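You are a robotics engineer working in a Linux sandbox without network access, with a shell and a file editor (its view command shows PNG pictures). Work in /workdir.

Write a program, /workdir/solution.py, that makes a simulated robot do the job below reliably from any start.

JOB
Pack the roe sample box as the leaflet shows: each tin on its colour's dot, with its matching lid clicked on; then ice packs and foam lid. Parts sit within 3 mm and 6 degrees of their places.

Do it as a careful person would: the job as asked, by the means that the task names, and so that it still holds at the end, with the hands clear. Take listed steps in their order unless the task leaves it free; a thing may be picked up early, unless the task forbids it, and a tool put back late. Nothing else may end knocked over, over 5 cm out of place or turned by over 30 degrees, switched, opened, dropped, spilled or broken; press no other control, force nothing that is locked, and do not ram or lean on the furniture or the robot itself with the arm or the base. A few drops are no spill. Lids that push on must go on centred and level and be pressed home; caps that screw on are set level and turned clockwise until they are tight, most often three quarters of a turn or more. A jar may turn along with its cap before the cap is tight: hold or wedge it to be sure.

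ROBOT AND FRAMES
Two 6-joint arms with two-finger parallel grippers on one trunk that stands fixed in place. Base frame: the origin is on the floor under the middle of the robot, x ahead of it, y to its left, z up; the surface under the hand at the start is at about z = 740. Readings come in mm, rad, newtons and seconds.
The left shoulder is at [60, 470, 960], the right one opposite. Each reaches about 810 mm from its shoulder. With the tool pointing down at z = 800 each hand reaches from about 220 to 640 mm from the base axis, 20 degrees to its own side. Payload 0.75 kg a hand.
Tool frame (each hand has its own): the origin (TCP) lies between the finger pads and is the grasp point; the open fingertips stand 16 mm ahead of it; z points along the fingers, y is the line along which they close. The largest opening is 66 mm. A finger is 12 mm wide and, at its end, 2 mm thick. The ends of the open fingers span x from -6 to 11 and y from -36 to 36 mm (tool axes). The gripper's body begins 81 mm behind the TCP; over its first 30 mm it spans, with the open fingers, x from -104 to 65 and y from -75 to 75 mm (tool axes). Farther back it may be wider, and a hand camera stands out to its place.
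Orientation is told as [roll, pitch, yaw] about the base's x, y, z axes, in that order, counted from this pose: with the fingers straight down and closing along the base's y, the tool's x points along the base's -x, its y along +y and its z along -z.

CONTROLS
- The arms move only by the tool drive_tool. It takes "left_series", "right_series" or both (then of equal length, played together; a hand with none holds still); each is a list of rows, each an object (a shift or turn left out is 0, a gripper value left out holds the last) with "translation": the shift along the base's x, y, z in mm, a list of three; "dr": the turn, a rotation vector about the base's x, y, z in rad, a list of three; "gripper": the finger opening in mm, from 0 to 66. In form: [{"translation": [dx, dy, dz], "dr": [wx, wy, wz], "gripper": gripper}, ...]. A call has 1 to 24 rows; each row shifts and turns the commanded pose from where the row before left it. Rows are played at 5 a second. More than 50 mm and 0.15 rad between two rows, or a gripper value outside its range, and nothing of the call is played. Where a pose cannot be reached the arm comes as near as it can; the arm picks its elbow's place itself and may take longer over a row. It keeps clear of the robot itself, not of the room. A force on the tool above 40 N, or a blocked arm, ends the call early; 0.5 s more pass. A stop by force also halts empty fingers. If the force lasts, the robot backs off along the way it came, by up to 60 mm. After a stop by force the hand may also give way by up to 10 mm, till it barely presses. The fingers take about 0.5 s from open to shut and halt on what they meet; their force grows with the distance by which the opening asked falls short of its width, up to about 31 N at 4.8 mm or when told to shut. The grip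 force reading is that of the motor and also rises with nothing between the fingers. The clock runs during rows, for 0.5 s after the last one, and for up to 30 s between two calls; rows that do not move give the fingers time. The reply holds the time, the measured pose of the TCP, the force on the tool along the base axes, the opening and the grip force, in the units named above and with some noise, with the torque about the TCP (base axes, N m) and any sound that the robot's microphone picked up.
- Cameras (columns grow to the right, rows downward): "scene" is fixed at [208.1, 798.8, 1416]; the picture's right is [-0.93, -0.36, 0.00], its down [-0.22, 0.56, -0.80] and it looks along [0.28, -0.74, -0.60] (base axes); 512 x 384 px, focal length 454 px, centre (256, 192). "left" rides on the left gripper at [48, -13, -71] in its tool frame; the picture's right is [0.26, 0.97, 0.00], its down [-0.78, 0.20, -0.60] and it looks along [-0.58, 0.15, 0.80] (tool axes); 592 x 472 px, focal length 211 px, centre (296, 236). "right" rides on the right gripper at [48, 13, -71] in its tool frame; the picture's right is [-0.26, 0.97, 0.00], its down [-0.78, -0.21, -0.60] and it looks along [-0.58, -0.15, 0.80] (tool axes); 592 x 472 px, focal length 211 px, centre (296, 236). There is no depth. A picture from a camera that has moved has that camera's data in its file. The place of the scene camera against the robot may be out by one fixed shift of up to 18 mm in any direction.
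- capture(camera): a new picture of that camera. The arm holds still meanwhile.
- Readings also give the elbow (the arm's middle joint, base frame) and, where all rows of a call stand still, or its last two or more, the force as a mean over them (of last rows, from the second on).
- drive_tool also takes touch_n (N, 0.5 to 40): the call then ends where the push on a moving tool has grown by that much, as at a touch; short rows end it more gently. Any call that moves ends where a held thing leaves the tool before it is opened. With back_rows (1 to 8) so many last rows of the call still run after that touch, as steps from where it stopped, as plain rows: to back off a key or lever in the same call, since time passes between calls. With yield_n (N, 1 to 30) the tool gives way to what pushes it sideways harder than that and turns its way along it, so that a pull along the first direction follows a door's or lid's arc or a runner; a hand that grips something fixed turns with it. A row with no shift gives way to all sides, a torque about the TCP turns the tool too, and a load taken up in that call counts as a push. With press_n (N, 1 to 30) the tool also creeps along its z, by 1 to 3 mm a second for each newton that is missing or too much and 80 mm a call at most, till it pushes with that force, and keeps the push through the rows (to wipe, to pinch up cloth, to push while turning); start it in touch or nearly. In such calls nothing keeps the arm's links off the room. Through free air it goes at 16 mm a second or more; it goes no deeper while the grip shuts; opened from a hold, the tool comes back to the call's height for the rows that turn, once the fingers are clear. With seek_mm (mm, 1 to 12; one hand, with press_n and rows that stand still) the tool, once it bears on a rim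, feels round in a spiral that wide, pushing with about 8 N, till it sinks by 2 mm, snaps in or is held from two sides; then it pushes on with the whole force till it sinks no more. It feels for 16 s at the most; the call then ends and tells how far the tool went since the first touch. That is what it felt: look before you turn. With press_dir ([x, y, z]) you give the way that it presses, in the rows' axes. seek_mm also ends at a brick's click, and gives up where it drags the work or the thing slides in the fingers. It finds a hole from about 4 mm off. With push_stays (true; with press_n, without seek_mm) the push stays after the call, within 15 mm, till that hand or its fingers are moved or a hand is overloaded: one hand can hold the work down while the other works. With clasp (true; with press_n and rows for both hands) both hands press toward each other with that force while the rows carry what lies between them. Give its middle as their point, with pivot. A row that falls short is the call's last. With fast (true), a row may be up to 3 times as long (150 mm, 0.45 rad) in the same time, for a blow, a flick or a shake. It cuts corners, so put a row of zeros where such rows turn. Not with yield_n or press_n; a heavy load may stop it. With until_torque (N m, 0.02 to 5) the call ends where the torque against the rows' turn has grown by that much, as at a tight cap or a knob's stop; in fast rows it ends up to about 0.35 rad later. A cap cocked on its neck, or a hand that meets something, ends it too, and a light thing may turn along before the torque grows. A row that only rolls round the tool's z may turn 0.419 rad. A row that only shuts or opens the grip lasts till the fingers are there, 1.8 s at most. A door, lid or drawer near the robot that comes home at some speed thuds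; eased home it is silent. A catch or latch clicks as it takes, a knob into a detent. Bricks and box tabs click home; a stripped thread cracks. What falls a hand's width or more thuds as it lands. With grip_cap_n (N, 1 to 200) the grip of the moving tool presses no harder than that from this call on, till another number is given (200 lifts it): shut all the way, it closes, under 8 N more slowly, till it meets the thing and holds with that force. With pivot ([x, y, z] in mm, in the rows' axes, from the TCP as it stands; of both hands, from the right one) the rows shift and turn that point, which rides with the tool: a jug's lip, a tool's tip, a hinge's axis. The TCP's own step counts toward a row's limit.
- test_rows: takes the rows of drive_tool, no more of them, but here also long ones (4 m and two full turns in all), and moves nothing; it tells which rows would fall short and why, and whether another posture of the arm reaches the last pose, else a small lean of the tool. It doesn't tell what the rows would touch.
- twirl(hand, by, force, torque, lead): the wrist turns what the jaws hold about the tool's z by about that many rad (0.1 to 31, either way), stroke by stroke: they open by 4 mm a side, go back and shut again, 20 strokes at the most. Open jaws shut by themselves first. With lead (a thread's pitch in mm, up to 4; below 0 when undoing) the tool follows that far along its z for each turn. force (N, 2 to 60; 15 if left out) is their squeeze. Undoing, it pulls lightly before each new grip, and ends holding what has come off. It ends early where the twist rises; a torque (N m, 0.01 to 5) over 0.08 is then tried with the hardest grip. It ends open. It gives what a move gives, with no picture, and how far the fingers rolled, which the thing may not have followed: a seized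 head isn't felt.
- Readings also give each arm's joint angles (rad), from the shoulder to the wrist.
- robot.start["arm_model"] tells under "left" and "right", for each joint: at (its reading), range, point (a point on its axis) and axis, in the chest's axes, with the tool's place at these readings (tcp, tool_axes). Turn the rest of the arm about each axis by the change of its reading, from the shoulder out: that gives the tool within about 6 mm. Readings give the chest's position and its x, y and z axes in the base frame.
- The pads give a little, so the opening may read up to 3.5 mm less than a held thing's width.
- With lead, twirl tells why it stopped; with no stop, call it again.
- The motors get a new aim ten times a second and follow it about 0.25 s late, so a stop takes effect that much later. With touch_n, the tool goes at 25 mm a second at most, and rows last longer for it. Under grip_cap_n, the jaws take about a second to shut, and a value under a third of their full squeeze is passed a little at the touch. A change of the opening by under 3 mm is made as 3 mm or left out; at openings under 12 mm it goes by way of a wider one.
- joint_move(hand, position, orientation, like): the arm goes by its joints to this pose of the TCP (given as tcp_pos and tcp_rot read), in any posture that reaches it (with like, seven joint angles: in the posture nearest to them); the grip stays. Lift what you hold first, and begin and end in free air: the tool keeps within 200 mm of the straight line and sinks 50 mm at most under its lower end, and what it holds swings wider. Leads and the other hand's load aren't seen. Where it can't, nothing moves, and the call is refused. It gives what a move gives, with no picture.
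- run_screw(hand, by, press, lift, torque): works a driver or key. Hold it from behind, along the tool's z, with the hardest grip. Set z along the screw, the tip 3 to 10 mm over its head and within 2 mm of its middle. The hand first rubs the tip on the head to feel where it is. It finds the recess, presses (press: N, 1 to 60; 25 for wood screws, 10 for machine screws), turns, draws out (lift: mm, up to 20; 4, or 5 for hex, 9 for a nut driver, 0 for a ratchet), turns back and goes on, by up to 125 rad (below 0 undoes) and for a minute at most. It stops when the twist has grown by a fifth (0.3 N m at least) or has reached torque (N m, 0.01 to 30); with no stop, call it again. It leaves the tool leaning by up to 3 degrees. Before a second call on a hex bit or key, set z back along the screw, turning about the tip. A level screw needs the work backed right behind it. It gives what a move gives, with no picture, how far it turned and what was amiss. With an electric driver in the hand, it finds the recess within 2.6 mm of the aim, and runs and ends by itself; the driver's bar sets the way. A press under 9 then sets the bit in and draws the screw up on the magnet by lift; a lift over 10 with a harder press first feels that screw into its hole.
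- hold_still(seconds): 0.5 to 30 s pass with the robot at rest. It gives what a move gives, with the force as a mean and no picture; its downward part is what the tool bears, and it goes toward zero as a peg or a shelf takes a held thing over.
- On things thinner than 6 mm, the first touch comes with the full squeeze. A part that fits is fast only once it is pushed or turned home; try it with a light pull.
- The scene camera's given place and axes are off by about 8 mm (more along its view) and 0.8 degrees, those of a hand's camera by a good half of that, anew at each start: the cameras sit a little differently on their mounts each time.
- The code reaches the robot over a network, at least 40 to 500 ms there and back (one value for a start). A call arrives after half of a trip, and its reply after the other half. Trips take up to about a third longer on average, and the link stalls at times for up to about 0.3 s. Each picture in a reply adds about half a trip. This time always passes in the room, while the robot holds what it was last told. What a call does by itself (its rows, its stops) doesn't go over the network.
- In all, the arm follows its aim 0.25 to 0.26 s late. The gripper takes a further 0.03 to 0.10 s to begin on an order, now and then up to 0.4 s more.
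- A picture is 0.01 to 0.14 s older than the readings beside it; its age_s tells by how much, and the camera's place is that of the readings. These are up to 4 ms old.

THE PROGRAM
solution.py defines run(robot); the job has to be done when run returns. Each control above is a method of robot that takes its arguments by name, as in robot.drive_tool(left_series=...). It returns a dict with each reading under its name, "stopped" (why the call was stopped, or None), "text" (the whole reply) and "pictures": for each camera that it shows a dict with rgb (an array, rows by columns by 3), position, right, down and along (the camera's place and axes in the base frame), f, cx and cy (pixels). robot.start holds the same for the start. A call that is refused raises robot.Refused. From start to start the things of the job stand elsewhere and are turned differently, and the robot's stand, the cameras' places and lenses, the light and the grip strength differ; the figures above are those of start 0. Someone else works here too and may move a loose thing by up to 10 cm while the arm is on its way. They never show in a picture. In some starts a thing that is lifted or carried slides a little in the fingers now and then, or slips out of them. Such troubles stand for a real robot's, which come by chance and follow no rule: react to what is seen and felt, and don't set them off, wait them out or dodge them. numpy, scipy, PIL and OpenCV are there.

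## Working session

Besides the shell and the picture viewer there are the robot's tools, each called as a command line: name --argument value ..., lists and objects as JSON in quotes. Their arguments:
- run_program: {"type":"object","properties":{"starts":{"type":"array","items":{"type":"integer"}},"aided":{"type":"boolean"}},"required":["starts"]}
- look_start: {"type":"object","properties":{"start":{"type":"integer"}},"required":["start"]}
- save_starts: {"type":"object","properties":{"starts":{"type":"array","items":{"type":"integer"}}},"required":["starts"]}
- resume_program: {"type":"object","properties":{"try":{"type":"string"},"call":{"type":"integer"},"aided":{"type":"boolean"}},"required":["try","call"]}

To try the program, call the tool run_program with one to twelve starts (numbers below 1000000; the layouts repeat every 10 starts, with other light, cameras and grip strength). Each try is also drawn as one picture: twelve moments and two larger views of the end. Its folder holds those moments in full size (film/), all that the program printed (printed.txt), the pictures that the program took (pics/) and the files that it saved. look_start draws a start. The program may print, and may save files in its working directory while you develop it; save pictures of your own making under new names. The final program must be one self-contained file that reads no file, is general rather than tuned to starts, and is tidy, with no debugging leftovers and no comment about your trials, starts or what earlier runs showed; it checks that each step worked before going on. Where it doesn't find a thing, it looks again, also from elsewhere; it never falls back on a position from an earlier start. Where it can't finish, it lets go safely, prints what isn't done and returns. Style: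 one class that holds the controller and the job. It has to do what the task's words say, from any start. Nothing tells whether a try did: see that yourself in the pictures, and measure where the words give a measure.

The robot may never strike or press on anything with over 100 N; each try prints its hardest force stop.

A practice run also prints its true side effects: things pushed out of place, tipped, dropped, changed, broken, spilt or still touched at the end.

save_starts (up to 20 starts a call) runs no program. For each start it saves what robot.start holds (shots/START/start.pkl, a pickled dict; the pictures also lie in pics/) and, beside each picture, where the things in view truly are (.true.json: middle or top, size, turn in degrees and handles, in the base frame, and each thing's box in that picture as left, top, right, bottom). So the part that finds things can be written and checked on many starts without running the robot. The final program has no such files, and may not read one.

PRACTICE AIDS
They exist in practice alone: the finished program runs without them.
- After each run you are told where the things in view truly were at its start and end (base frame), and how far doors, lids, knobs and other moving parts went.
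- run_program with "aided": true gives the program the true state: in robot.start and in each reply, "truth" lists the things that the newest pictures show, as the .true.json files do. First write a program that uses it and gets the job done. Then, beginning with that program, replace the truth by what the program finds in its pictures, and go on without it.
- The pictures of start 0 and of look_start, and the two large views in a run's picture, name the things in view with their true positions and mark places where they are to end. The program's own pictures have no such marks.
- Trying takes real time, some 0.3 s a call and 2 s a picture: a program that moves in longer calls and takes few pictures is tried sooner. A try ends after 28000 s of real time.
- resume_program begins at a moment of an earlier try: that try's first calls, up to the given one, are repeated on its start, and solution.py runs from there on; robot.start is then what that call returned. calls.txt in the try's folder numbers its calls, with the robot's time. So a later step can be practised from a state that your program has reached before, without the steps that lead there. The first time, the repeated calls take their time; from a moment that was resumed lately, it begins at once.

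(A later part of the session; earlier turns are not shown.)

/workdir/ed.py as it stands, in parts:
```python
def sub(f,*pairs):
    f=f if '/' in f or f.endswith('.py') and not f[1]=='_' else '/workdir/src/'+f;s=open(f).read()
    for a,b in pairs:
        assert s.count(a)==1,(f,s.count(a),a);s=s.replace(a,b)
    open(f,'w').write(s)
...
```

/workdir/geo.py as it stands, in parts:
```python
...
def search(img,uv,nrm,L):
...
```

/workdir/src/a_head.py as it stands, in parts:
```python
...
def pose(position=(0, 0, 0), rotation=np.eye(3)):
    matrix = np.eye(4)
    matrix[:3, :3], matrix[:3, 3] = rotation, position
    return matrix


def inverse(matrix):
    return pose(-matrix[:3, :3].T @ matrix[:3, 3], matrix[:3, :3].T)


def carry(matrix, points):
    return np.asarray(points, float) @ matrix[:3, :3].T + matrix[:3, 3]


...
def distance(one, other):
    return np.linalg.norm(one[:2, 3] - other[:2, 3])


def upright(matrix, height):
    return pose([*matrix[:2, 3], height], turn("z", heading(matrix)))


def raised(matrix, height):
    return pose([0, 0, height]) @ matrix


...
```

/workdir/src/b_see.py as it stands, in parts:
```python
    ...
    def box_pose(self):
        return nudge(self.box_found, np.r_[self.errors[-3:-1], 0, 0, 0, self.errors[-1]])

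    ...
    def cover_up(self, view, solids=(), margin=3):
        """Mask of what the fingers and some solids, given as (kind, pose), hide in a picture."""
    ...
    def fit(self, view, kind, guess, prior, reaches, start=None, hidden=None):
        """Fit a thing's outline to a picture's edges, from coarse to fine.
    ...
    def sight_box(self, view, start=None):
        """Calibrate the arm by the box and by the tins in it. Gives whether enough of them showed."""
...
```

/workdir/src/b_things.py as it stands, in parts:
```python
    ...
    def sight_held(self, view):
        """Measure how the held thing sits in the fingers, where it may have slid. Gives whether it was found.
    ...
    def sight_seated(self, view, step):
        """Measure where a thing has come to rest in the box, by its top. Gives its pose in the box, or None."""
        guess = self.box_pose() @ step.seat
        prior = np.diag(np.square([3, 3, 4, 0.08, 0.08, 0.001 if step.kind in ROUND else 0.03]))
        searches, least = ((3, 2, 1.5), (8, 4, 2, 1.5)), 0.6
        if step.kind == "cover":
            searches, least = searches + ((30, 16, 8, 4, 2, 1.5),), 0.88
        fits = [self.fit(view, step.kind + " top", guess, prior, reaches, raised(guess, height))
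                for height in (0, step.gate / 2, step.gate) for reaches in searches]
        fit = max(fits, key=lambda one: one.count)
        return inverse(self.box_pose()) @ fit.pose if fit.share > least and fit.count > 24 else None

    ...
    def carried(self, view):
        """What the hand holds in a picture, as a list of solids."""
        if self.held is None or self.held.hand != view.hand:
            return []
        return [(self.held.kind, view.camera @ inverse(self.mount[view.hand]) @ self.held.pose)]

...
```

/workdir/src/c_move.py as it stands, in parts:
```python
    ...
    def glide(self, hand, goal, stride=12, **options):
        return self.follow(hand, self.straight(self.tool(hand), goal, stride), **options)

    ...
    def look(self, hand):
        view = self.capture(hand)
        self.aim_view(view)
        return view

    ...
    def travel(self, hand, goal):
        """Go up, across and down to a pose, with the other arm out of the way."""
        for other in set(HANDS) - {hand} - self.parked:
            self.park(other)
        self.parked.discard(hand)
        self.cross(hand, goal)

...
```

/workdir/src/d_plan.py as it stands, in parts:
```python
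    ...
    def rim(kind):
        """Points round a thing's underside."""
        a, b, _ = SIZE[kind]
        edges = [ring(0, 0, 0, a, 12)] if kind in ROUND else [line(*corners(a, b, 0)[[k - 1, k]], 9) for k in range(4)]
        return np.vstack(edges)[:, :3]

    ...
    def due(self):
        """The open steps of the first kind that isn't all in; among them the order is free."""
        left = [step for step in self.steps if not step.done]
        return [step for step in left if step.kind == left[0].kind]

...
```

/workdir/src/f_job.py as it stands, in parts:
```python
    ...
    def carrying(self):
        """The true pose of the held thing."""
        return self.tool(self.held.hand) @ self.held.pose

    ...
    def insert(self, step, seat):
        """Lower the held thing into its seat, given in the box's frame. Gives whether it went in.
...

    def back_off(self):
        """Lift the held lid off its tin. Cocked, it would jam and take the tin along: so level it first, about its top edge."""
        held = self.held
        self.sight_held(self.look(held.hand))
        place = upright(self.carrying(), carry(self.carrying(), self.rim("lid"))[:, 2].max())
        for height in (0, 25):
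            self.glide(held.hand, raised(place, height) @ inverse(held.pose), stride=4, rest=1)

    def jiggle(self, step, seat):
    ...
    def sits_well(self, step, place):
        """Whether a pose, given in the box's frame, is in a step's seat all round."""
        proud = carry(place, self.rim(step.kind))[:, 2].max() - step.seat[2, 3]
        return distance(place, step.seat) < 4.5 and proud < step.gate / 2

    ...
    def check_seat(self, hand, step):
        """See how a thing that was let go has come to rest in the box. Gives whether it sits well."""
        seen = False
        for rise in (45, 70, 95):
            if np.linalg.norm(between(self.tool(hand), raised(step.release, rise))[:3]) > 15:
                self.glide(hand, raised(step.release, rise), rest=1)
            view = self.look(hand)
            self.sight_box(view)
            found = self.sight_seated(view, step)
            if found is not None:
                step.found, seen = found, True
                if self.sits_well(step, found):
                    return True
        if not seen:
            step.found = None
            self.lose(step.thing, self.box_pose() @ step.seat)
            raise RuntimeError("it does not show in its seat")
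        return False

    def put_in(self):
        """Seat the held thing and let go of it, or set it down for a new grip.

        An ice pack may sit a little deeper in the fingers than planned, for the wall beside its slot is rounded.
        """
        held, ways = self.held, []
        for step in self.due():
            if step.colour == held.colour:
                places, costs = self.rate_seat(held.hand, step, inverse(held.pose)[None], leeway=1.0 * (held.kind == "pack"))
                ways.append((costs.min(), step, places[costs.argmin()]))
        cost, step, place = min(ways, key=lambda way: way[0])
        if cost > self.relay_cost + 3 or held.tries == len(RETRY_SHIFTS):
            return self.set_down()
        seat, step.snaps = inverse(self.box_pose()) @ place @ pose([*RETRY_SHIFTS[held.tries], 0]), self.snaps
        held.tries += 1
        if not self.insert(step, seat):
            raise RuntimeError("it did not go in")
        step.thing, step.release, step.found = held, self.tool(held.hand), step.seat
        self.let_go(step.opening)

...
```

```bash
cd /workdir && sed -n 37,111p src/b_see.py && sed -n 168,247p src/b_see.py && sed -n 304,348p src/b_see.py && sed -n 390,412p src/b_see.py; cat runs/054_start41/printed.txt | cut -c1-200; grep -n "insert False" -B3 runs/054_start41/log.txt | cut -c1-200 | sed -n 9,40p
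```

```text
    def start_calibration(self):
        links = np.tile([3.0, 3.0, 3.0, 0.008, 0.008, 0.008], 7)
        joints = np.outer([0.02, 0.02, 0.025, 0.04, 0.04, 0.04], [1.0, 0.15, 0.15]).ravel()
        self.remainder = np.array([0.7, 0.7, 0.7, 0.002, 0.002, 0.002])
        arm = np.r_[links, joints, self.remainder]
        self.part = {hand: slice(k * len(arm), (k + 1) * len(arm)) for k, hand in enumerate(HANDS)}
        self.spread = np.diag(np.r_[arm, arm, 40.0, 40.0, 0.2] ** 2)
        self.errors = np.zeros(len(self.spread))
        self.last_sight = {}

    def sensitivity(self, hand, read, point):
        """How each error of the arm shifts and turns what rides on the tool, at a point."""
        joints = self.joints_for(hand, read)
        frames = self.links(hand, joints)

        def free(origin, axes):
            return np.block([[axes, np.cross(axes.T, point - origin).T], [np.zeros((3, 3)), axes]])

        columns = [free(*frame) for frame in frames]
        for frame, axis, angle in zip(frames[1:], (5, 4, 4, 3, 4, 3), joints):
            columns.append(np.outer(free(*frame)[:, axis], [1, np.sin(angle), np.cos(angle)]))
        return np.hstack(columns + [free(read[:3, 3], np.eye(3))])

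    def true_pose(self, hand, read):
        return nudge(read, self.sensitivity(hand, read, read[:3, 3]) @ self.errors[self.part[hand]])

    def read_pose(self, hand, true):
        read = true
        for _ in range(4):
            read = nudge(read, between(self.true_pose(hand, read), true))
        return read

    def tool(self, hand):
        return self.true_pose(hand, self.read[hand])

    def box_pose(self):
        return nudge(self.box_found, np.r_[self.errors[-3:-1], 0, 0, 0, self.errors[-1]])

    def aim_view(self, view):
        """Give a picture its camera's true pose. The local remainder fades as the hand moves on."""
        if view.hand in self.last_sight:
            step = between(self.last_sight[view.hand], view.read)
            keep = np.exp(-(np.linalg.norm(step[:3]) + 200 * np.linalg.norm(step[3:])) / 150)
            local = np.arange(self.part[view.hand].stop - 6, self.part[view.hand].stop)
            self.errors[local] *= keep
            self.spread[local] *= keep
            self.spread[:, local] *= keep
            self.spread[local, local] += (1 - keep ** 2) * self.remainder ** 2
        self.last_sight[view.hand] = view.read
        view.camera = self.true_pose(view.hand, view.read) @ self.mount[view.hand]

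    def sight(self, view, kind, guess, reaches, start=None, hidden=None):
        """Fit the box, or a thing that stands level, allowing for the doubt about the camera's pose."""
        effect = np.zeros((6, len(self.errors)))
        effect[:, self.part[view.hand]] = -self.sensitivity(view.hand, view.read, guess[:3, 3])
        if kind in ("box", "contents"):
            effect[[0, 1, 5], [-3, -2, -1]] = 1
            own = np.array([0.1, 0.1, 0.1, 0.0007, 0.0007, 0.0007]) * (1 if kind == "box" else 7)
        else:
            own = np.array([30, 30, 1.5 if kind == "tin" else 0.6, 0.006, 0.006, 0.3])
        prior = effect @ self.spread @ effect.T + np.diag(own ** 2)
        fit = self.fit(view, kind, guess, prior, reaches, start, hidden)
        fit.effect = effect
        return fit

    def learn(self, view, fit):
        """Take a good fit into the calibration; gives the thing's pose under the new one."""
        seen = inverse(view.camera) @ fit.pose
        gain = self.spread @ fit.effect.T @ np.linalg.inv(fit.prior)
        self.errors += gain @ fit.step
        self.spread -= gain @ (fit.prior - fit.spread) @ gain.T
        view.camera = self.true_pose(view.hand, view.read) @ self.mount[view.hand]
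        return view.camera @ seen

    # ------------------------------------------------------------------ pictures
        return "orange" if green - blue < limit * (red - blue) else "yellow"

    def cover_up(self, view, solids=(), margin=3):
        """Mask of what the fingers and some solids, given as (kind, pose), hide in a picture."""
        mask = np.zeros(view.rgb.shape[:2], np.uint8)
        tool = view.camera @ inverse(self.mount[view.hand])
        for side in (-1, 1):
            top, tip, end, inner = self.project(view, carry(tool, self.finger(side, view.opening)))
            far = [a + 2000 * (b - a) / np.linalg.norm(b - a) for a, b in ((end, inner), (tip, top))]
            cv2.fillPoly(mask, [np.array([tip, end] + far).round().astype(np.int32)], 1)
        for kind, place in solids:
            a, b, height = SIZE[kind]
            foot = ring(0, 0, 0, a, 24)[:, :3] if kind in ROUND else corners(a, b, 0)
            seen = carry(inverse(view.camera) @ place, np.vstack([foot, foot + [0, 0, height]]))
            front, behind = seen[seen[:, 2] >= 5], seen[seen[:, 2] < 5]
            if len(front):
                share = (front[:, None, 2:] - 5) / (front[:, None, 2:] - behind[None, :, 2:])
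                cuts = (front[:, None] + share * (behind[None] - front[:, None])).reshape(-1, 3)
                seen = np.vstack([front, cuts])
                pixels = seen[:, :2] / seen[:, 2:] * view.f + view.centre
                cv2.fillConvexPoly(mask, cv2.convexHull(pixels.round().astype(np.int32)), 1)
        return cv2.dilate(mask, np.ones((2 * margin + 1,) * 2, np.uint8))

    # ------------------------------------------------------------------ outlines and their fit

    @staticmethod
    def finger(side, opening):
        """Four points on a finger's outline: outer edge, both ends of the tip, inner edge."""
        points = np.array([[13.3, 18.6, -24.0], [4.8, 2.46, 16.0], [-4.8, 0.07, 15.75], [-22.5, 4.87, -34.0]])
        return (points + [0, opening / 2, 0]) * [1, side, 1]

    def outline(self, kind, eye, fine):
        """The edges of a thing that show from a point, in its own frame: its contour, or its sharpest ones."""
        if kind == "fingers":
            edges = []
            for side in (-1, 1):
                top, tip, end, inner = self.finger(side, WIDE)
                edges += [line(top, tip, 20, 3, way=side), line(tip - [0, 2.32 * side, 0], end, 8, 2, way=side),
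                          line(end, inner, 20, 3, way=side)]
            return np.vstack(edges)
        if kind == "contents":
            tops = {tuple(step.seat[:2, 3]): step for step in self.steps if step.done and step.kind in ROUND}
            return np.vstack([ring(*carry(step.seat, [0, 0, SIZE[step.kind][2]]), MARK[step.kind], thin=step.kind == "lid")
                              for step in tops.values()])
        if kind.endswith(" top"):
            edges = self.outline(kind[:-4], eye, fine)
            return edges[edges[:, 2] > SIZE[kind[:-4]][2] - 12.5]
        a, b, height = SIZE[kind]
        if kind in ROUND:
            return self.round_outline(kind, eye, fine)
        if kind in PACKS:
            return self.block_outline(a, b, 0, height, eye, 2, (30, 14, 12))
        if kind == "cover":
            return self.block_outline(a, b, 10, height, eye, 22, (60, 32))
        return self.box_outline(eye)

    @staticmethod
    def round_outline(kind, eye, fine):
        radius, _, height = SIZE[kind]
        top, foot = ring(0, 0, height, radius - 0.3, 72), ring(0, 0, 1.5 if kind == "tin" else 0.3, radius - 0.2, 72)
        facing = (top[:, :2] * (eye[:2] - top[:, :2])).sum(1) > 0
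        above = eye[2] > height / 2
        near, far = (top, foot) if above else (foot, top)
        edges = [far[facing]]
        if 0 < eye[2] < height:
            edges.append(near[facing])
        else:
            if fine:
                edges.append(ring(0, 0, height * above, (MARK if above else UNDERSIDE)[kind], 72, kind == "lid" and above))
            if kind == "lid" or not fine:
                edges.append(near[~facing])
        away = np.hypot(*eye[:2])
        if kind == "tin" and abs(eye[2] - height / 2) < 0.45 * away:
            edges += [ring(0, 0, level, radius, 72)[top[:, :2] @ eye[:2] > 0.4 * radius * away] for level in LABEL]
        for side in (-1, 1) if away > 1.3 * radius else ():
            x, y, _ = (radius - 0.2) * turn("z", np.arctan2(eye[1], eye[0]) + side * np.arccos(radius / away))[:, 0]
            edges.append(line((x, y, 0), (x, y, height), int(height / 4), 2, side))
        return np.vstack(edges)

    @staticmethod
        return offsets[best] + 0.5 * shift, peak * peaks[rows, best]

    def fit(self, view, kind, guess, prior, reaches, start=None, hidden=None):
        """Fit a thing's outline to a picture's edges, from coarse to fine.

        The search begins at start, or at the guess; prior is the covariance of the step from the guess.
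        Wide searches go by a mask that is low on the thing: by an ice pack's blue, or by view.backdrop if there is one.
        """
        hidden = self.cover_up(view) if hidden is None else hidden
        backdrop = self.soften(~self.colours(view)[1]) if kind.startswith("pack") else view.backdrop
        weight = np.linalg.inv(prior)
        step = between(guess, guess if start is None else start)
        result = Record(prior=prior, spread=prior, share=0.0, count=0, shown=0.0)
        for reach in reaches:
            place = nudge(guess, step)
            coarse = backdrop is not None and reach > 2
            edges = self.outline(kind, carry(inverse(place), view.camera[:3, 3]), not coarse)
            points = carry(place, edges[:, :3])
            pixels = self.project(view, points)
            along = self.project(view, points + 0.1 * edges[:, 3:6] @ place[:3, :3].T) - pixels
            normals = np.c_[-along[:, 1], along[:, 0]] / (np.linalg.norm(along, axis=1, keepdims=True) + 1e-9)
            shown = ((pixels > reach + 2) & (pixels < np.array(hidden.shape[::-1]) - reach - 3)).all(1)
            shown &= (self.sample(hidden, pixels, 1)[:, 0] == 0) & (carry(inverse(view.camera), points)[:, 2] > 15)
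            if shown.sum() < 12:
                result.share, result.count = 0.0, 0
                break
            points, pixels, normals = points[shown], pixels[shown], normals[shown]
            offsets, strength = self.find_edges(backdrop if coarse else view.rgb, pixels, normals, edges[shown, 6], reach)
            strong = strength > 8
            slopes = np.stack([((self.project(view, points + move) - pixels) * normals).sum(1) / size
                               for move, size in [(0.01 * e, 0.01) for e in np.eye(3)]
                               + [(1e-4 * np.cross(e, points - place[:3, 3]), 1e-4) for e in np.eye(3)]], 1)
            change, noise = np.zeros(6), max(0.6, 0.35 * reach)
            for scale in (reach, reach / 2, reach / 4, reach / 4, reach / 6, reach / 6):
                trust = strong / (1 + ((offsets - slopes @ change) / max(scale, 0.4)) ** 2) ** 2 / noise ** 2
                spread = np.linalg.inv(slopes.T * trust @ slopes + weight)
                change = spread @ (slopes.T * trust @ offsets - weight @ step)
            step = step + change
            good = strong & (abs(offsets - slopes @ change) < 0.6)
            result.spread, result.share, result.count, result.shown = spread, good.mean(), good.sum(), shown.mean()
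        result.step, result.pose, result.surprise = step, nudge(guess, step), np.sqrt(step @ weight @ step)
        return result

    # ------------------------------------------------------------------ finding things

        return best

    def sight_box(self, view, start=None):
        """Calibrate the arm by the box and by the tins in it. Gives whether enough of them showed."""
        hand = self.carried(view)
        marks, seen = [("box", hand + self.packed())], False
        if any(step.done and step.kind in ROUND for step in self.steps):
            marks.insert(0, ("contents", hand + [solid for solid in self.packed() if solid[0] not in ROUND]))
        for kind, solids in marks:
            hidden = self.cover_up(view, solids)
            fits = [self.sight(view, kind, self.box_pose(), reaches, start, hidden)
                    for reaches in ((10, 7, 4, 3, 2, 1.5), (4, 2, 1.5))]
            fit = max(fits, key=lambda one: one.count)
            if fit.count >= (20 if self.steps else 50) and fit.share > 0.5 and fit.surprise < 8:
                self.learn(view, fit)
                seen = True
        return seen

    def loosen_box(self):
        """The box has some play between its stops: a touch may have shifted it."""
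        self.spread[-3:, -3:] += np.diag([2.0, 2.0, 0.012]) ** 2
lean 40.0
136 level 1.7 0 lean 6 ((771.0, 0), (787.0, 6)) -> ((771.0, 0), (807.0, 2))  snaps 0
152 plain 1.7 0 lean 1 ((771.0, 0), (788.0, 0)) -> ((771.0, 0), (806.0, 1))  snaps 0
170 level -1.7 0 lean 7 ((771.0, 0), (790.0, 8)) -> ((771.0, 0), (805.0, 1))  snaps 0
186 plain -1.7 0 lean 10 ((771.0, 0), (789.0, 10)) -> ((771.0, 0), (801.0, 9))  snaps 0
199 level 2.6 0 lean 0 ((771.0, 0), (816.0, 0)) -> ((771.0, 0), (861.0, 3))  snaps 0
210 plain 2.6 0 lean 0 ((771.0, 0), (809.0, 1)) -> ((771.0, 0), (835.0, 2))  snaps 0
225 level -2.6 0 lean 0 ((771.0, 0), (824.0, 0)) -> ((771.0, 0), (827.0, 1))  snaps 0
236 plain -2.6 0 lean 1 ((771.0, 0), (802.0, 1)) -> ((771.0, 0), (834.0, 1))  snaps 0
249 level 0 2 lean 1 ((771.0, 0), (815.0, 0)) -> ((771.0, 0), (868.0, 3))  snaps 0
268 plain 0 2 lean 4 ((771.0, 0), (793.0, 5)) -> ((771.0, 0), (817.0, 5))  snaps 0
281 level 1 0 lean 1 ((771.0, 0), (832.0, 2)) -> ((771.0, 0), (868.0, 2))  snaps 0
292 plain 1 0 lean 0 ((771.0, 0), (817.0, 1)) -> ((771.0, 0), (839.0, 1))  snaps 0
305 level -1 0 lean 1 ((771.0, 0), (806.0, 1)) -> ((771.0, 0), (845.0, 2))  snaps 0
322 plain -1 0 lean 2 ((771.0, 0), (823.0, 2)) -> ((771.0, 0), (849.0, 2))  snaps 0
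61:149   insert False
--
71-163   sink [-0.2  0.5 -0.6 -0.8 -1.2  0.3] F[-7.  9.  5.] op51.3  
72-164   align True box 0.65/227 cont 0.00/0 held 0.61/79 rel(rad,tan,z) [-3.4 -1.  10.7] lean 1.4 yaw 45.2 inhand [ 3.8 -0.  20.2] est-true [-0.3  0.1  0.7]
73-165   sink [ 0.9 -0.6  2.8 -1.  -1.3  0.2] F[-9. 10.  6.] op51.3  
74:165   insert False
--
84-181   sink [ 0.6 -0.3 -1.2  0.1  0.2 -0.3] F[ 4. -5.  3.] op51.3  
85-182   align True box 0.61/204 cont 0.00/0 held 0.74/96 rel(rad,tan,z) [-2.5 -0.6 10.7] lean 0.1 yaw 44.8 inhand [ 3.1  0.2 20.9] est-true [-0.3  0.7  0.7]
86-183   sink [ 1.   0.7  2.   0.1 -0.1 -0.2] F[-12.  15.   7.] op51.3  
87:183   insert False
--
92-192   sink [-13.   13.7   0.5   0.3   0.8   0.2] F[ 6. -9. -1.] op51.3  
93-193   sink [-13.   11.7   9.6  -0.1   0.4   0.2] F[-8.  9. -1.] op51.3  
94-194   align True box 0.79/276 cont 0.00/0 held 0.80/106 rel(rad,tan,z) [-15.6  -6.3  32.5] lean 0.4 yaw 45.2 inhand [ 1.7  0.2 22. ] est-true [-0.1  0.1  0.5]
95:194   insert False
--
101-205   sink [-11.5   7.   10.4  -0.5  -0.2  -0.1] F[-2.  3. -1.] op51.3  
102-206   sink [-11.2   8.3   3.3  -0.4  -0.1   0.3] F[ 7. -9. -4.] op51.3  
103-207   align True box 0.70/234 cont 0.00/0 held 0.68/91 rel(rad,tan,z) [-12.6  -6.9  25.2] lean 0.4 yaw 45.2 inhand [ 1.8  0.2 22.1] est-true [0.3 0.4 0.2]
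104:207   insert False
--
110-218   sink [-10.3   6.9  16.2   0.2   0.5   0.2] F[-4.  3.  1.] op51.3  
111-219   sink [-10.5   7.3  18.3   0.3   0.6   0.2] F[-5.  6.  3.] op51.3  
112-220   align True box 0.72/260 cont 1.00/16 held 0.68/91 rel(rad,tan,z) [-15.4  -7.5  40.3] lean 0.1 yaw 45.2 inhand [ 1.5  0.3 22.1] est-true [0.1 0.2 0.3]
113:220   insert False
--
118-231   sink [-11.1   4.1  15.   -0.3  -0.2   0.4] F[ 2. -2.  2.] op51.3  
119-232   sink [-14.4   5.9  -3.5   0.5   0.5   0.2] F[ 13. -17.  -5.] op51.3  
120-233   align True box 0.82/258 cont 0.00/0 held 0.76/101 rel(rad,tan,z) [-18.3 -11.4  18.3] lean 0.8 yaw 45.3 inhand [ 1.5  0.3 22.2] est-true [ 0.3 -0.   0.3]
121:233   insert False
--
```

```bash
cd /workdir && for s in 45 46 48; do echo == $s; cut -c1-200 runs/054_start$s/printed.txt; done; ls runs/054_start45/pics | tail -12; cat /tmp/g.py; cat x4.py | head -60; cat dev.py | head -80
```

```text
== 45
lean 45.0
158 level 1.7 0 lean 1 ((771.0, 0), (787.0, 2)) -> ((771.0, 0), (806.0, 1))  snaps 0
176 plain 1.7 0 lean 5 ((771.0, 0), (786.0, 4)) -> ((771.0, 0), (798.0, 4))  snaps 0
194 level -1.7 0 lean 1 ((771.0, 0), (788.0, 1)) -> ((771.0, 0), (803.0, 1))  snaps 0
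210 plain -1.7 0 lean 1 ((771.0, 0), (788.0, 1)) -> ((771.0, 0), (805.0, 1))  snaps 0
235 level 2.6 0 lean 11 ((771.0, 0), (791.0, 12)) -> ((782.0, 2), (806.0, 6)) again ((771.0, 0), (811.0, 2)) snaps 0
258 plain 2.6 0 lean 2 ((771.0, 2), (792.0, 10)) -> ((776.0, 2), (798.0, 13)) again ((776.0, 2), (800.0, 13)) snaps 0
== 46
Trying again at step 1: it was not where it had been seen
lean 39.0
150 level 1.7 0 lean 0 ((771.0, 0), (788.0, 1)) -> ((771.0, 0), (807.0, 0))  snaps 0
166 plain 1.7 0 lean 0 ((771.0, 0), (785.0, 0)) -> ((771.0, 0), (799.0, 1))  snaps 0
185 level -1.7 0 lean 6 ((771.0, 0), (787.0, 7)) -> ((771.0, 0), (806.0, 1))  snaps 0
202 plain -1.7 0 lean 7 ((771.0, 0), (787.0, 7)) -> ((771.0, 0), (798.0, 6))  snaps 0
221 level 2.6 0 lean 1 ((771.0, 0), (790.0, 1)) -> ((771.0, 0), (810.0, 0))  snaps 0
238 plain 2.6 0 lean 11 ((771.0, 0), (788.0, 11)) -> ((771.0, 0), (794.0, 13))  snaps 0
258 level -2.6 0 lean 5 ((771.0, 1), (793.0, 6)) -> ((771.0, 0), (795.0, 2))  snaps 0
276 plain -2.6 0 lean 17 ((771.0, 1), (789.0, 18)) -> ((771.0, 0), (792.0, 18))  snaps 0
296 level 0 2 lean 1 ((771.0, 0), (790.0, 1)) -> ((771.0, 0), (805.0, 0))  snaps 0
313 plain 0 2 lean 5 ((771.0, 0), (789.0, 6)) -> ((771.0, 0), (811.0, 5))  snaps 0
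326 level 1 0 lean 1 ((771.0, 0), (806.0, 1)) -> ((771.0, 0), (837.0, 1))  snaps 0
337 plain 1 0 lean 1 ((771.0, 0), (831.0, 2)) -> ((771.0, 0), (847.0, 1))  snaps 0
350 level -1 0 lean 1 ((771.0, 0), (825.0, 1)) -> ((771.0, 0), (814.0, 1))  snaps 0
361 plain -1 0 lean 0 ((771.0, 0), (799.0, 1)) -> ((771.0, 0), (835.0, 2))  snaps 0
== 48
lean 40.0
138 level 1.7 0 lean 3 ((771.0, 0), (786.0, 2)) -> ((771.0, 0), (806.0, 1))  snaps 0
155 plain 1.7 0 lean 14 ((771.0, 0), (789.0, 13)) -> ((771.0, 0), (802.0, 12))  snaps 0
173 level -1.7 0 lean 4 ((771.0, 0), (787.0, 5)) -> ((771.0, 0), (809.0, 6))  snaps 0
195 plain -1.7 0 lean 0 ((771.0, 0), (794.0, 1)) -> ((781.0, 5), (804.0, 5)) again ((771.0, 0), None) snaps 0
197 RuntimeError('it does not show in the fingers')
273_right.json
273_right.png
278_right.json
278_right.png
282_right.json
282_right.png
284_right.json
284_right.png
286_right.json
286_right.png
289_right.json
289_right.png
import sys,glob,re
from PIL import Image, ImageDraw
run=sys.argv[1]; a,b=int(sys.argv[2]),int(sys.argv[3]); cols=int(sys.argv[4]) if len(sys.argv)>4 else 4
fs=sorted((int(re.search(r'/(\d+)_',f.split('pics')[1]).group(1)),f) for f in glob.glob(f'runs/{run}/pics/*.png'))
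fs=[(n,f) for n,f in fs if a<=n<=b]
w=1776//cols;h=w*472//592
W=Image.new('RGB',(w*cols,h*((len(fs)+cols-1)//cols)))
for i,(n,f) in enumerate(fs):
    im=Image.open(f).convert('RGB').resize((w,h),Image.LANCZOS)
    ImageDraw.Draw(im).text((5,5),f.split('/')[-1],fill=(255,0,0))
    W.paste(im,(w*(i%cols),h*(i//cols)))
W.save('v/b.png');print(len(fs),W.size)
def run(robot):
    import traceback
    r=Tap(robot);p=Packer(r);instrument(p,r)
    try: p.work()
    except Exception as e: log(traceback.format_exc());print(r.n,repr(e))
    print(r.n,'done',sum(s.done for s in p.steps))
import pickle,time,copy
np.set_printoptions(suppress=True,linewidth=200,precision=2)
class Tap:
    def __init__(s,robot): s.r=robot;s.start=robot.start;s.Refused=robot.Refused;s.n=0;s.f=open('calls.pkl','wb');pickle.dump(s.start,s.f);s.last=s.start
    def __getattr__(s,name):
        def call(**k):
            rep=getattr(s.r,name)(**k);s.n+=1;s.last=rep
            slim={a:b for a,b in rep.items() if a!='pictures'};slim['pictures']={c:{a:(cv2.imencode('.png',b)[1] if a=='rgb' else b) for a,b in p.items()} for c,p in rep.get('pictures',{}).items()}
            pickle.dump((name,k,slim),s.f);s.f.flush();return rep
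        return call
LOG=open('log.txt','w')
def log(*a): print(*a,file=LOG,flush=True)
def hold_pose(at,yaw,tilt):
    R=turn('z',yaw)@turn('y',-tilt)@TOOL_DOWN[:3,:3]
    return pose(np.array(at,float)-TIP*R[:,2],R)
def up(p,z): return nudge(p,np.array([0,0,z,0,0,0.]))
def save_state(p):
    import types
    pickle.dump({k:v for k,v in vars(p).items() if k not in('robot','reply') and not isinstance(v,types.FunctionType)},open('state.pkl','wb'))
def instrument(p,r):
    D=[1,1,1,57.3,57.3,57.3];stack=[]
    def wrapm(name,pre=None,post=None):
        f=getattr(p,name)
        def g(*a,**k):
            if pre: log(r.n,name,pre(*a,**k))
            try: o=f(*a,**k)
            except Exception as e:
                if pre: log(r.n,name,'RAISED',repr(e))
                raise
            if post:
                s=post(o,*a,**k)
                if s is not None: log(r.n,' ',name,s)
            return o
        setattr(p,name,g)
    def F(h): return 'F%s op%.1f %s %s'%(np.array(p.reply[h+'_wrist_force']).round(),p.opening[h],(p.reply['stopped'] or '')[:90],' '.join(l for l in p.reply['text'].split('\n') if 'heard' in l.lower()))
    def truth_rel(kind,at):
        T=r.last.get('truth')
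        if not T: return ''
        T=T['things'] if isinstance(T,dict) else T
        B=[t for t in T if 'sample' in t['name']]
        if not B: return ''
        c=np.array(B[0]['centre'][:2]+[740.]);e=at-p.box_pose()[:3,3]+[0,0,SIZE[kind][2]/2 if kind!='cover' else 22]
        C=[t for t in T if {'tin':'roe tin','lid':'tin lid','pack':'pack','cover':'box lid'}[kind] in t['name']]
        if not C: return ''
        m=min(C,key=lambda t:np.linalg.norm(t['centre']-c-e));return 'est-true %s'%(e-(m['centre']-c)).round(1)
    last={}
    FF=open('fits.pkl','wb')
    def fitpost(o,view,kind,*a,**k):
        if kind!='fingers' and not cur.get('mute'): pickle.dump((r.n,kind,{a:getattr(view,a) for a in ('hand','camera','f','centre','opening','read')},{a:b for a,b in vars(o).items()},p.mount,p.balance),FF);FF.flush()
        if kind not in last or o.count>last[kind].count: last[kind]=o
    def q(kind):
        o=last.pop(kind,None);return '-' if o is None else '%.2f/%d'%(o.share,o.count)
    wrapm('fit',post=fitpost);wrapm('look',post=lambda o,*a:last.clear())
    cur={}
    def inspre(step,seat): cur['step']=step;return '%s %s %s'%(step.kind,step.seat[:2,3],p.held.hand)
    def alignpost(o):
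        c=p.carrying();s=p.box_pose()@cur['step'].seat;h=p.held.hand;ax=turn('z',p.bearing(h,c[:3,3]))
        return '%s box %s cont %s held %s rel(rad,tan,z) %s lean %.1f yaw %.1f inhand %s %s'%(o,q('box'),q('contents'),q(p.held.kind),((c-s)[:3,3]@ax).round(1),np.degrees(lean(c)),np.degrees(wrap(heading(c)-heading(s),np.pi)),p.held.pose[:3,3].round(1),truth_rel(p.held.kind,c[:3,3]))
    wrapm('insert',inspre,lambda o,*a:o);wrapm('align',post=alignpost)
    wrapm('enter_seat',post=lambda o,s,i:'%s lean %.1f'%(o,np.degrees(lean(p.carrying()))))
    wrapm('sink',post=lambda o,g:'%s %s'%((between(g,p.carrying())*D).round(1),F(p.held.hand)))
    wrapm('choose_thing',post=lambda o:'%s %s %s %s cost %.1f tilt %.0f'%(o[1].kind,o[1].colour,o[1].pose[:2,3].round(),o[0].hand,o[0].cost,np.degrees(np.arccos(-o[0].hold[2,2]*.999999))))
    wrapm('pick',lambda:'',lambda o:p.held and 'held %s op %.1f'%(p.held.pose[:3,3].round(1),p.opening[p.held.hand]))
    wrapm('learn',post=lambda o,v,f:'%s %.2f/%d/%.2f sur %.1f step %s'%(f.kind,f.share,f.count,f.shown,f.surprise,(f.step*D).round(1)) if hasattr(f,'kind') else None)
    wrapm('lower',post=lambda o,h,g,**k:'%s %s %s'%(o,(between(g,p.tool(h))*D).round(1),F(h)))
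    wrapm('set_down',lambda:'');wrapm('choose_spot',post=lambda o:None if o is None else o[:2,3])
    wrapm('draw',lambda h,t,ho,l:(h,l,(t.pose@ho)[2,:3]));wrapm('press',lambda h,s:cur.update(press=s) or p.snaps>s.snaps,lambda o,h,s:cur.update(press=0) or ('clicked' if p.snaps>s.snaps else 'False'))
    wrapm('creep',post=lambda o,h,*a,**k:'%s %s'%(((p.tool(h)[:3,3]-(p.box_pose()@cur['press'].seat)[:3,3])).round(1),F(h)) if cur.get('press') else None)
    wrapm('sight_seated',post=lambda o,v,s:'box %s top %s %s %s'%(q('box'),q(s.kind+' top'),None if o is None else (between(s.seat,o)*D).round(1),'' if o is None else truth_rel(s.kind,(p.box_pose()@o)[:3,3])))
    wrapm('detour',post=lambda o,h,pa:'back %.0f up %.0f'%(max(distance(a,b) for a,b in zip(o,pa)),max(a[2,3]-b[2,3] for a,b in zip(o,pa))) if max(abs(a-b).max() for a,b in zip(o,pa))>1 else None)
    wrapm('cross',post=lambda o,h,g:'miss %s'%(between(p.tool(h),g)*D).round(0) if np.linalg.norm(between(p.tool(h),g)*[1,1,1,150,150,150])>22 else None)
    g0=p.go_on
    def go_on(go):
        try: g0(go)
        except (RuntimeError,ValueError) as e: log(r.n,'recover',repr(e));raise
    p.go_on=go_on
    wrapm('look_round',lambda x,*a:x)
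    def lostpre(l,c):
        import gzip,types
        d={k:v for k,v in vars(p).items() if k not in('robot','reply','grid','lost') and not isinstance(v,types.FunctionType)}
```

```bash
cd /workdir && python3 - <<'E'
from PIL import Image, ImageDraw
import glob,re
L=[('054_start45',n) for n in (226,227,230,235,248,249,251,258)]+[('054_start48',n) for n in (186,187,189,195)]
import os
fs=[]
for run,a,b in (('054_start45',222,258),('054_start48',183,197)):
    g=sorted((int(re.search(r'/(\d+)_',f.split('pics')[1]).group(1)),f) for f in glob.glob(f'runs/{run}/pics/*.png'))
    fs+=[f for n,f in g if a<=n<=b]
print(fs)
E
grep -n "" runs/054_start45/calls.txt | sed -n 222,262p | cut -c1-110
```

```text
['runs/054_start45/pics/224_right.png', 'runs/054_start45/pics/226_right.png', 'runs/054_start45/pics/230_right.png', 'runs/054_start45/pics/234_right.png', 'runs/054_start45/pics/236_right.png', 'runs/054_start45/pics/238_right.png', 'runs/054_start45/pics/240_right.png', 'runs/054_start45/pics/243_right.png', 'runs/054_start45/pics/247_right.png', 'runs/054_start45/pics/251_right.png', 'runs/054_start45/pics/255_right.png', 'runs/054_start45/pics/256_right.png', 'runs/054_start48/pics/184_right.png', 'runs/054_start48/pics/188_right.png', 'runs/054_start48/pics/192_right.png', 'runs/054_start48/pics/194_right.png', 'runs/054_start48/pics/195_right.png']
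222:222 292.5 s capture
223:223 293.8 s drive_tool
224:224 294.9 s drive_tool
225:225 295.7 s drive_tool
226:226 295.8 s capture
227:227 296.0 s capture
228:228 299.8 s drive_tool
229:229 302.2 s drive_tool
230:230 302.3 s capture
231:231 304.3 s drive_tool
232:232 304.4 s capture
233:233 306.9 s drive_tool
234:234 309.1 s drive_tool
235:235 309.1 s capture
236:236 310.7 s drive_tool
237:237 310.8 s capture
238:238 312.7 s drive_tool
239:239 312.8 s capture
240:240 314.0 s drive_tool
241:241 314.7 s drive_tool
242:242 315.7 s drive_tool
243:243 315.7 s capture
244:244 316.9 s drive_tool
245:245 317.6 s drive_tool
246:246 318.4 s drive_tool
247:247 318.4 s capture
248:248 319.5 s drive_tool
249:249 320.5 s drive_tool
250:250 321.2 s drive_tool
251:251 321.3 s capture
252:252 322.6 s drive_tool
253:253 322.7 s capture
254:254 324.7 s drive_tool
255:255 324.7 s capture
256:256 327.5 s drive_tool
257:257 329.2 s drive_tool
258:258 329.3 s capture
```

```bash
cd /workdir && python3 /tmp/g.py 054_start45 222 258 4
```

```text
12 (1776, 1062)
```

View /workdir/v/b.png

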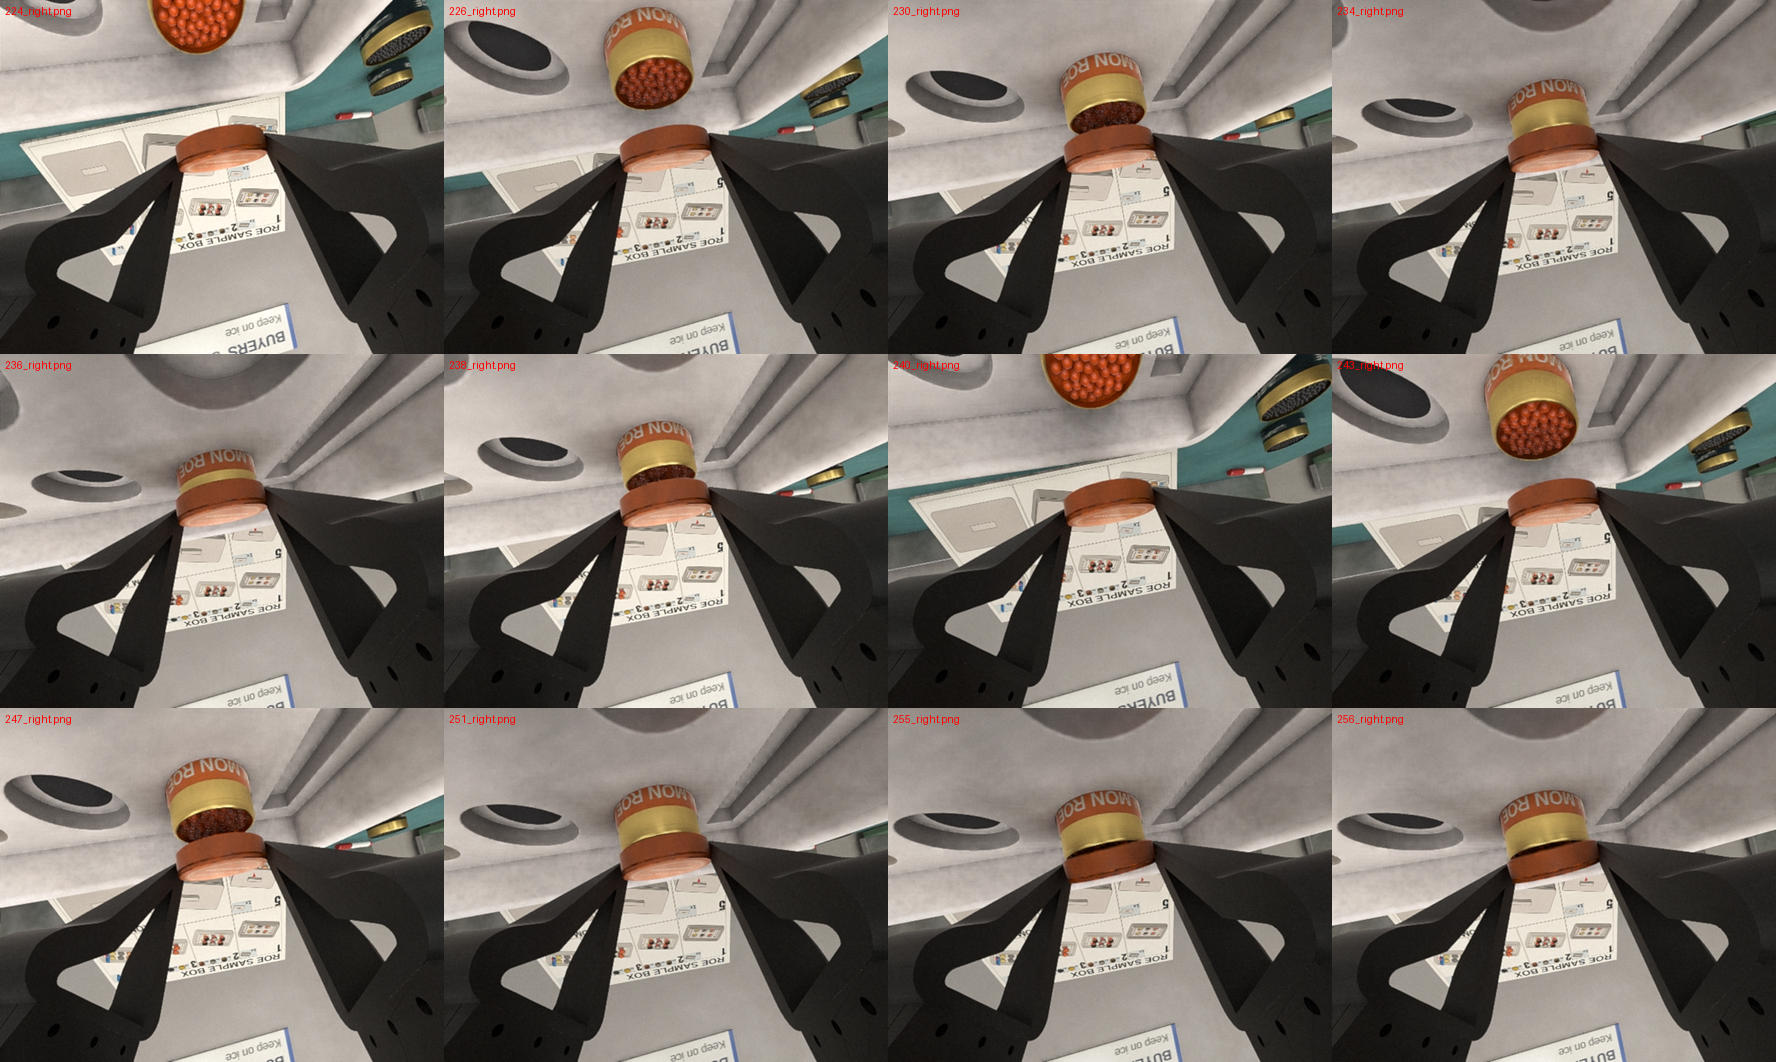

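```bash
cd /workdir && cat > /tmp/e.py <<'E'
from ed import sub
sub('f_job.py',
('''    def back_off(self):
        """Lift the held lid off its tin. Cocked, it would jam and take the tin along: so level it first, about its top edge."""
        held = self.held
        self.sight_held(self.look(held.hand))
        place = upright(self.carrying(), carry(self.carrying(), self.rim("lid"))[:, 2].max())
        for height in (0, 25):
            self.glide(held.hand, raised(place, height) @ inverse(held.pose), stride=4, rest=1)
''','''    def back_off(self, step):
        """Lift the held lid off its tin. If the tin doesn't stay behind, lower it and try again; at last, reopen the tin's step.

        A cocked lid would jam and take the tin along, so it is levelled first, about its top edge.
        """
        hand, start = self.held.hand, self.tool(self.held.hand)
        tin = next(other for other in self.steps if other.kind == "tin" and distance(other.seat, step.seat) < 1)
        for _ in range(3):
            self.sight_held(self.look(hand))
            tool = upright(self.carrying(), carry(self.carrying(), self.rim("lid"))[:, 2].max()) @ inverse(self.held.pose)
            for goal in (tool, raised(tool, 30), raised(pose(tool[:3, 0] * [-15, -15, 0]) @ tool, 40)):
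                self.glide(hand, goal, stride=4, rest=1)
            view = self.look(hand)
            self.sight_box(view)
            found = self.sight_seated(view, tin)
            if found is not None and self.sits_well(tin, found):
                return
            for goal in (raised(start, 25), start):
                self.glide(hand, goal, stride=4, rest=1)
        tin.done = False
'''),
("and proud < step.gate / 2","and -6 < proud < step.gate / 2"),
('''        seen = False
        for rise in (45, 70, 95):
''','''        seen = False
        if distance(self.tool(hand), step.release) > 40:
            self.travel(hand, raised(step.release, 45))
        for rise in (45, 70, 95):
'''),
('''        held, ways = self.held, []
        for step in self.due():
            if step.colour == held.colour:
''','''        held, ways = self.held, [(np.inf, None, None)]
        for step in self.due():
            if (step.kind, step.colour) == (held.kind, held.colour):
'''),
('''        if not self.insert(step, seat):
            raise''','''        if not self.insert(step, seat):
            if step.kind == "lid":
                self.back_off(step)
            raise'''),
('''        step.found = None

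    def inspect''','''        step.found = None
        if step.kind == "lid":
            self.back_off(step)

    def inspect'''))
sub('b_things.py',
('''        fits = [self.fit(view, step.kind + " top", guess, prior, reaches, raised(guess, height))
''','''        fits = [self.fit(view, step.kind + " top", guess, prior, reaches, raised(guess, height), hidden)
'''),
('''        guess = self.box_pose() @ step.seat
        prior = np.diag''','''        guess, hidden = self.box_pose() @ step.seat, self.cover_up(view, self.carried(view))
        prior = np.diag'''))
E
PYTHONPATH=/workdir:$PYTHONPATH python3 /tmp/e.py; cat runs/053_start45414/printed.txt; ls runs/053_start45414/film; cat slip.py | head -40; cat x7.py; sed -n 1,200p mock.py | head -120
```

```text
Trying again at step 13: it slipped out of the fingers
Not packed: ice pack, ice pack, foam lid (it fell where it can't be taken)
00_0s.png
01_29s.png
02_73s.png
03_103s.png
04_187s.png
05_234s.png
06_322s.png
07_403s.png
08_552s.png
09_683s.png
10_891s.png
11_981s.png
def snapshot(p,name):
    import types,gzip
    pickle.dump({k:v for k,v in vars(p).items() if k not in('robot','reply','grid') and not isinstance(v,types.FunctionType)},gzip.open(name+'.pkl.gz','wb',1))
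def inject(p,r,chance,far=520,once=False):
    """practice only: open the fingers somewhere on the way"""
    rng=np.random.default_rng(int(abs(r.start['pictures']['scene']['position'][0])*1000)+SEED);st={'left':None,'n':0,'done':set()}
    tk=p.take
    def take(hand,thing,*a,**k):
        st['left']=None;o=tk(hand,thing,*a,**k)
        key=sum(s.done for s in p.steps)
        if rng.random()<chance[thing.kind] and not(once and key in st['done']): st['left']=rng.uniform(-30,110)
        return o
    p.take=take
    class Slippy:
        Refused=r.Refused;start=r.start
        def __getattr__(s,n): return getattr(r,n)
        def drive_tool(s,**k):
            if p.held is None or st['left'] is None or len(k)>1: return r.drive_tool(**k)
            key,=k;rows=k[key]
            at=p.carrying()[:3,3]
            for i,row in enumerate(rows):
                at=at+row.get('translation',[0,0,0]);q=abs(carry(inverse(p.box_pose()),at)[:2])-[163,93]
                if q.max()<(80 if p.held.kind=='cover' else 25): st['left']-=np.linalg.norm(row.get('translation',[0,0,0]))
                if st['left']<0 and len(rows)>3 and i>2:
                    st['left']=None;st['done'].add(sum(s.done for s in p.steps))
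                    rows=rows[:i]+[{**row,'gripper':min(66.,p.opening[p.held.hand]+14)}]+rows[i+1:i+2]
                    r.drive_tool(**{key:rows});rep=r.drive_tool(**{key:[{'gripper':0.},{}]})
                    log(r.n,'INJECT',p.held.kind,p.held.colour,'lift/row',i)
                    st['n']+=1
                    return {**rep,'stopped':'the held thing left the tool'}
            return r.drive_tool(**k)
    p.robot=Slippy();return st
SEED=0
def run(robot):
    import traceback
    r=Tap(robot);p=Packer(r);instrument(p,r);st=inject(p,r,dict(tin=.3,lid=.3,pack=.6,cover=.6),once=True)
    sv=p.survey;cnt=[0]
    def survey(s):
        cnt[0]+=1
        if cnt[0]>4: raise LookupError('too many surveys')
        return sv(s)
    p.survey=survey
    try: p.work()
    except Exception as e: log(traceback.format_exc());print(r.n,repr(e))
    print(r.n,'done',sum(s.done for s in p.steps),'slips',st['n'])
# planning-only stress test on random layouts
from ls import *
import io,contextlib
BASE=('048_start90','048_start91','049_start92','049_start93','049_start94','049_start95','049_start96','049_start97','049_start98','049_start99')
class Mock(Packer):
    def say(s,t): s.story.append(t)
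    def survey(s,shift): s.say('SURVEY')
    def inspect(s,*a): pass
    def look_round(s,*a,**k): return []
    def tool(s,hand): return s.T
    def approach(s,g,thing,sight):
        s.say('|%s%s%s%d/%.0f'%(thing.kind[0].upper(),(thing.colour or ' ')[0].strip(),g.hand[0],round(np.degrees(np.arccos(-g.hold[2,2]*.99999))),g.cost))
        thing.pose=pose(np.r_[s.rng.normal(0,1,2),0])@g.place
        if np.isinf(s.rate(g.hand,thing.pose[None],g.hold[None],g.opening,s.obstacles(thing))): s.say('!way');raise RuntimeError('in the way')
    def lower(s,hand,goal): s.T=nudge(goal,np.r_[s.rng.normal(0,1.3,2),s.rng.uniform(-3,1.5),s.rng.normal(0,.012,3)]);return True
    def grip(s,hand,opening,**o): s.opening[hand]=opening or s.width
    def take(s,hand,thing,hold,opening): s.width=GRASP[thing.kind][1]-1;Packer.take(s,hand,thing,hold,opening)
    def draw(s,hand,thing,hold,shift):
        s.say('DRAW%d'%np.linalg.norm(shift));s.bare|=s.footprint(thing.kind,thing.pose,4)
        thing.pose=pose(shift+np.r_[s.rng.normal(0,3,2),0])@thing.pose;s.bare&=~s.footprint(thing.kind,thing.pose,2)
    def set_down(s):
        s.relay_cost=2*RELAY_COST;held,place=s.held,s.choose_spot();s.say('sd' if distance(place,held.origin)>1e-6 else 'back')
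        s.held=None;s.stand(held,pose(np.r_[s.rng.normal(0,2,2),0])@place)
    def insert(s,step,seat):
        ok=s.rng.random()>0.12
        if not ok: s.say('!')
        return ok
    def let_go(s,opening): s.held=None
    def secure(s,step): step.found,step.done,s.relay_cost=step.seat,True,RELAY_COST
def layout(seed):
    rng=np.random.default_rng(seed);p=state(BASE[seed%10],'first');p.__class__=Mock;p.rng,p.story=rng,[]
    by=round(p.box_pose()[1,3]/50)*50;dy=rng.choice([0,-50,-50,-100,-100,-150,-150,-200,-250,-300,0])-by
    for t in p.things: p.bare|=p.footprint(t.kind,t.pose,25)&p.table&~p.footprint('box',p.box_pose(),8)
    for n in ('bare','table','leaflet'):
        a=getattr(p,n);k=int(dy/CELL);a=np.roll(a,k,1)
        if k>0: a[:,:k]=0
        elif k<0: a[:,k:]=0
        setattr(p,n,a)
    p.box_found=pose([0,dy,0])@p.box_found;B=p.box_pose()[:3,3];p.things=[]
    kinds=[('cover',None)]+[(k,c) for k in ROUND for c in COLOURS*2]+[('pack',None)]*2
    for k,c in kinds:
        for attempt in range(3000):
            x,y={'cover':((-110,40),(-450,-290)),'pack':((-235,150),(-150,260))}.get(k,((-250,280),(0,535)))
            P=pose([B[0]+rng.uniform(*x),B[1]+rng.uniform(*y),TABLE],turn('z',rng.uniform(-np.pi,np.pi)))
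            r=min(np.linalg.norm(P[:2,3]-p.shoulder[h][:2]) for h in HANDS)
            if not 230<r<(732 if k!='cover' else 600): continue
            rim=carry(P,np.vstack([p.rim(k),[[0,0,0]]]))
            if rim[:,0].min()<B[0]-275 or (p.leaflet[p.cells(rim)]>0).any(): continue
            if p.clearance(rim,p.obstacles()[1:]).min()<rng.uniform(18,24.9): continue
            if k=='pack' and min([np.linalg.norm(rim[:,:2]-t.pose[:2,3],axis=1).min() for t in p.things])<44: continue
            break
        else: return None
        p.stand(Record(kind=k,colour=c),P);p.bare&=~p.footprint(k,P,4)
    return p
def one(seed):
    p=layout(seed)
    if p is None: return seed,None,''
    t=time.time()
    try: p.pack();ok='ok'
    except LookupError as e:
        ok='FAIL %s %s'%(e,[(t.kind,(t.pose[:2,3]-p.box_pose()[:2,3]).round().tolist()) for t in p.things if t.kind==p.due()[0].kind and t.colour in {s.colour for s in p.due()}])
    return seed,'%s box %s %ds'%(ok,p.box_pose()[:2,3].round(),time.time()-t),' '.join(p.story)
if __name__=='__main__':
    from multiprocessing import Pool
    seeds=range(int(sys.argv[1]),int(sys.argv[2])) if sys.argv[1]!='s' else list(map(int,sys.argv[2:]))
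    for r in Pool(2).imap(one,seeds): print(*r,flush=True)
```

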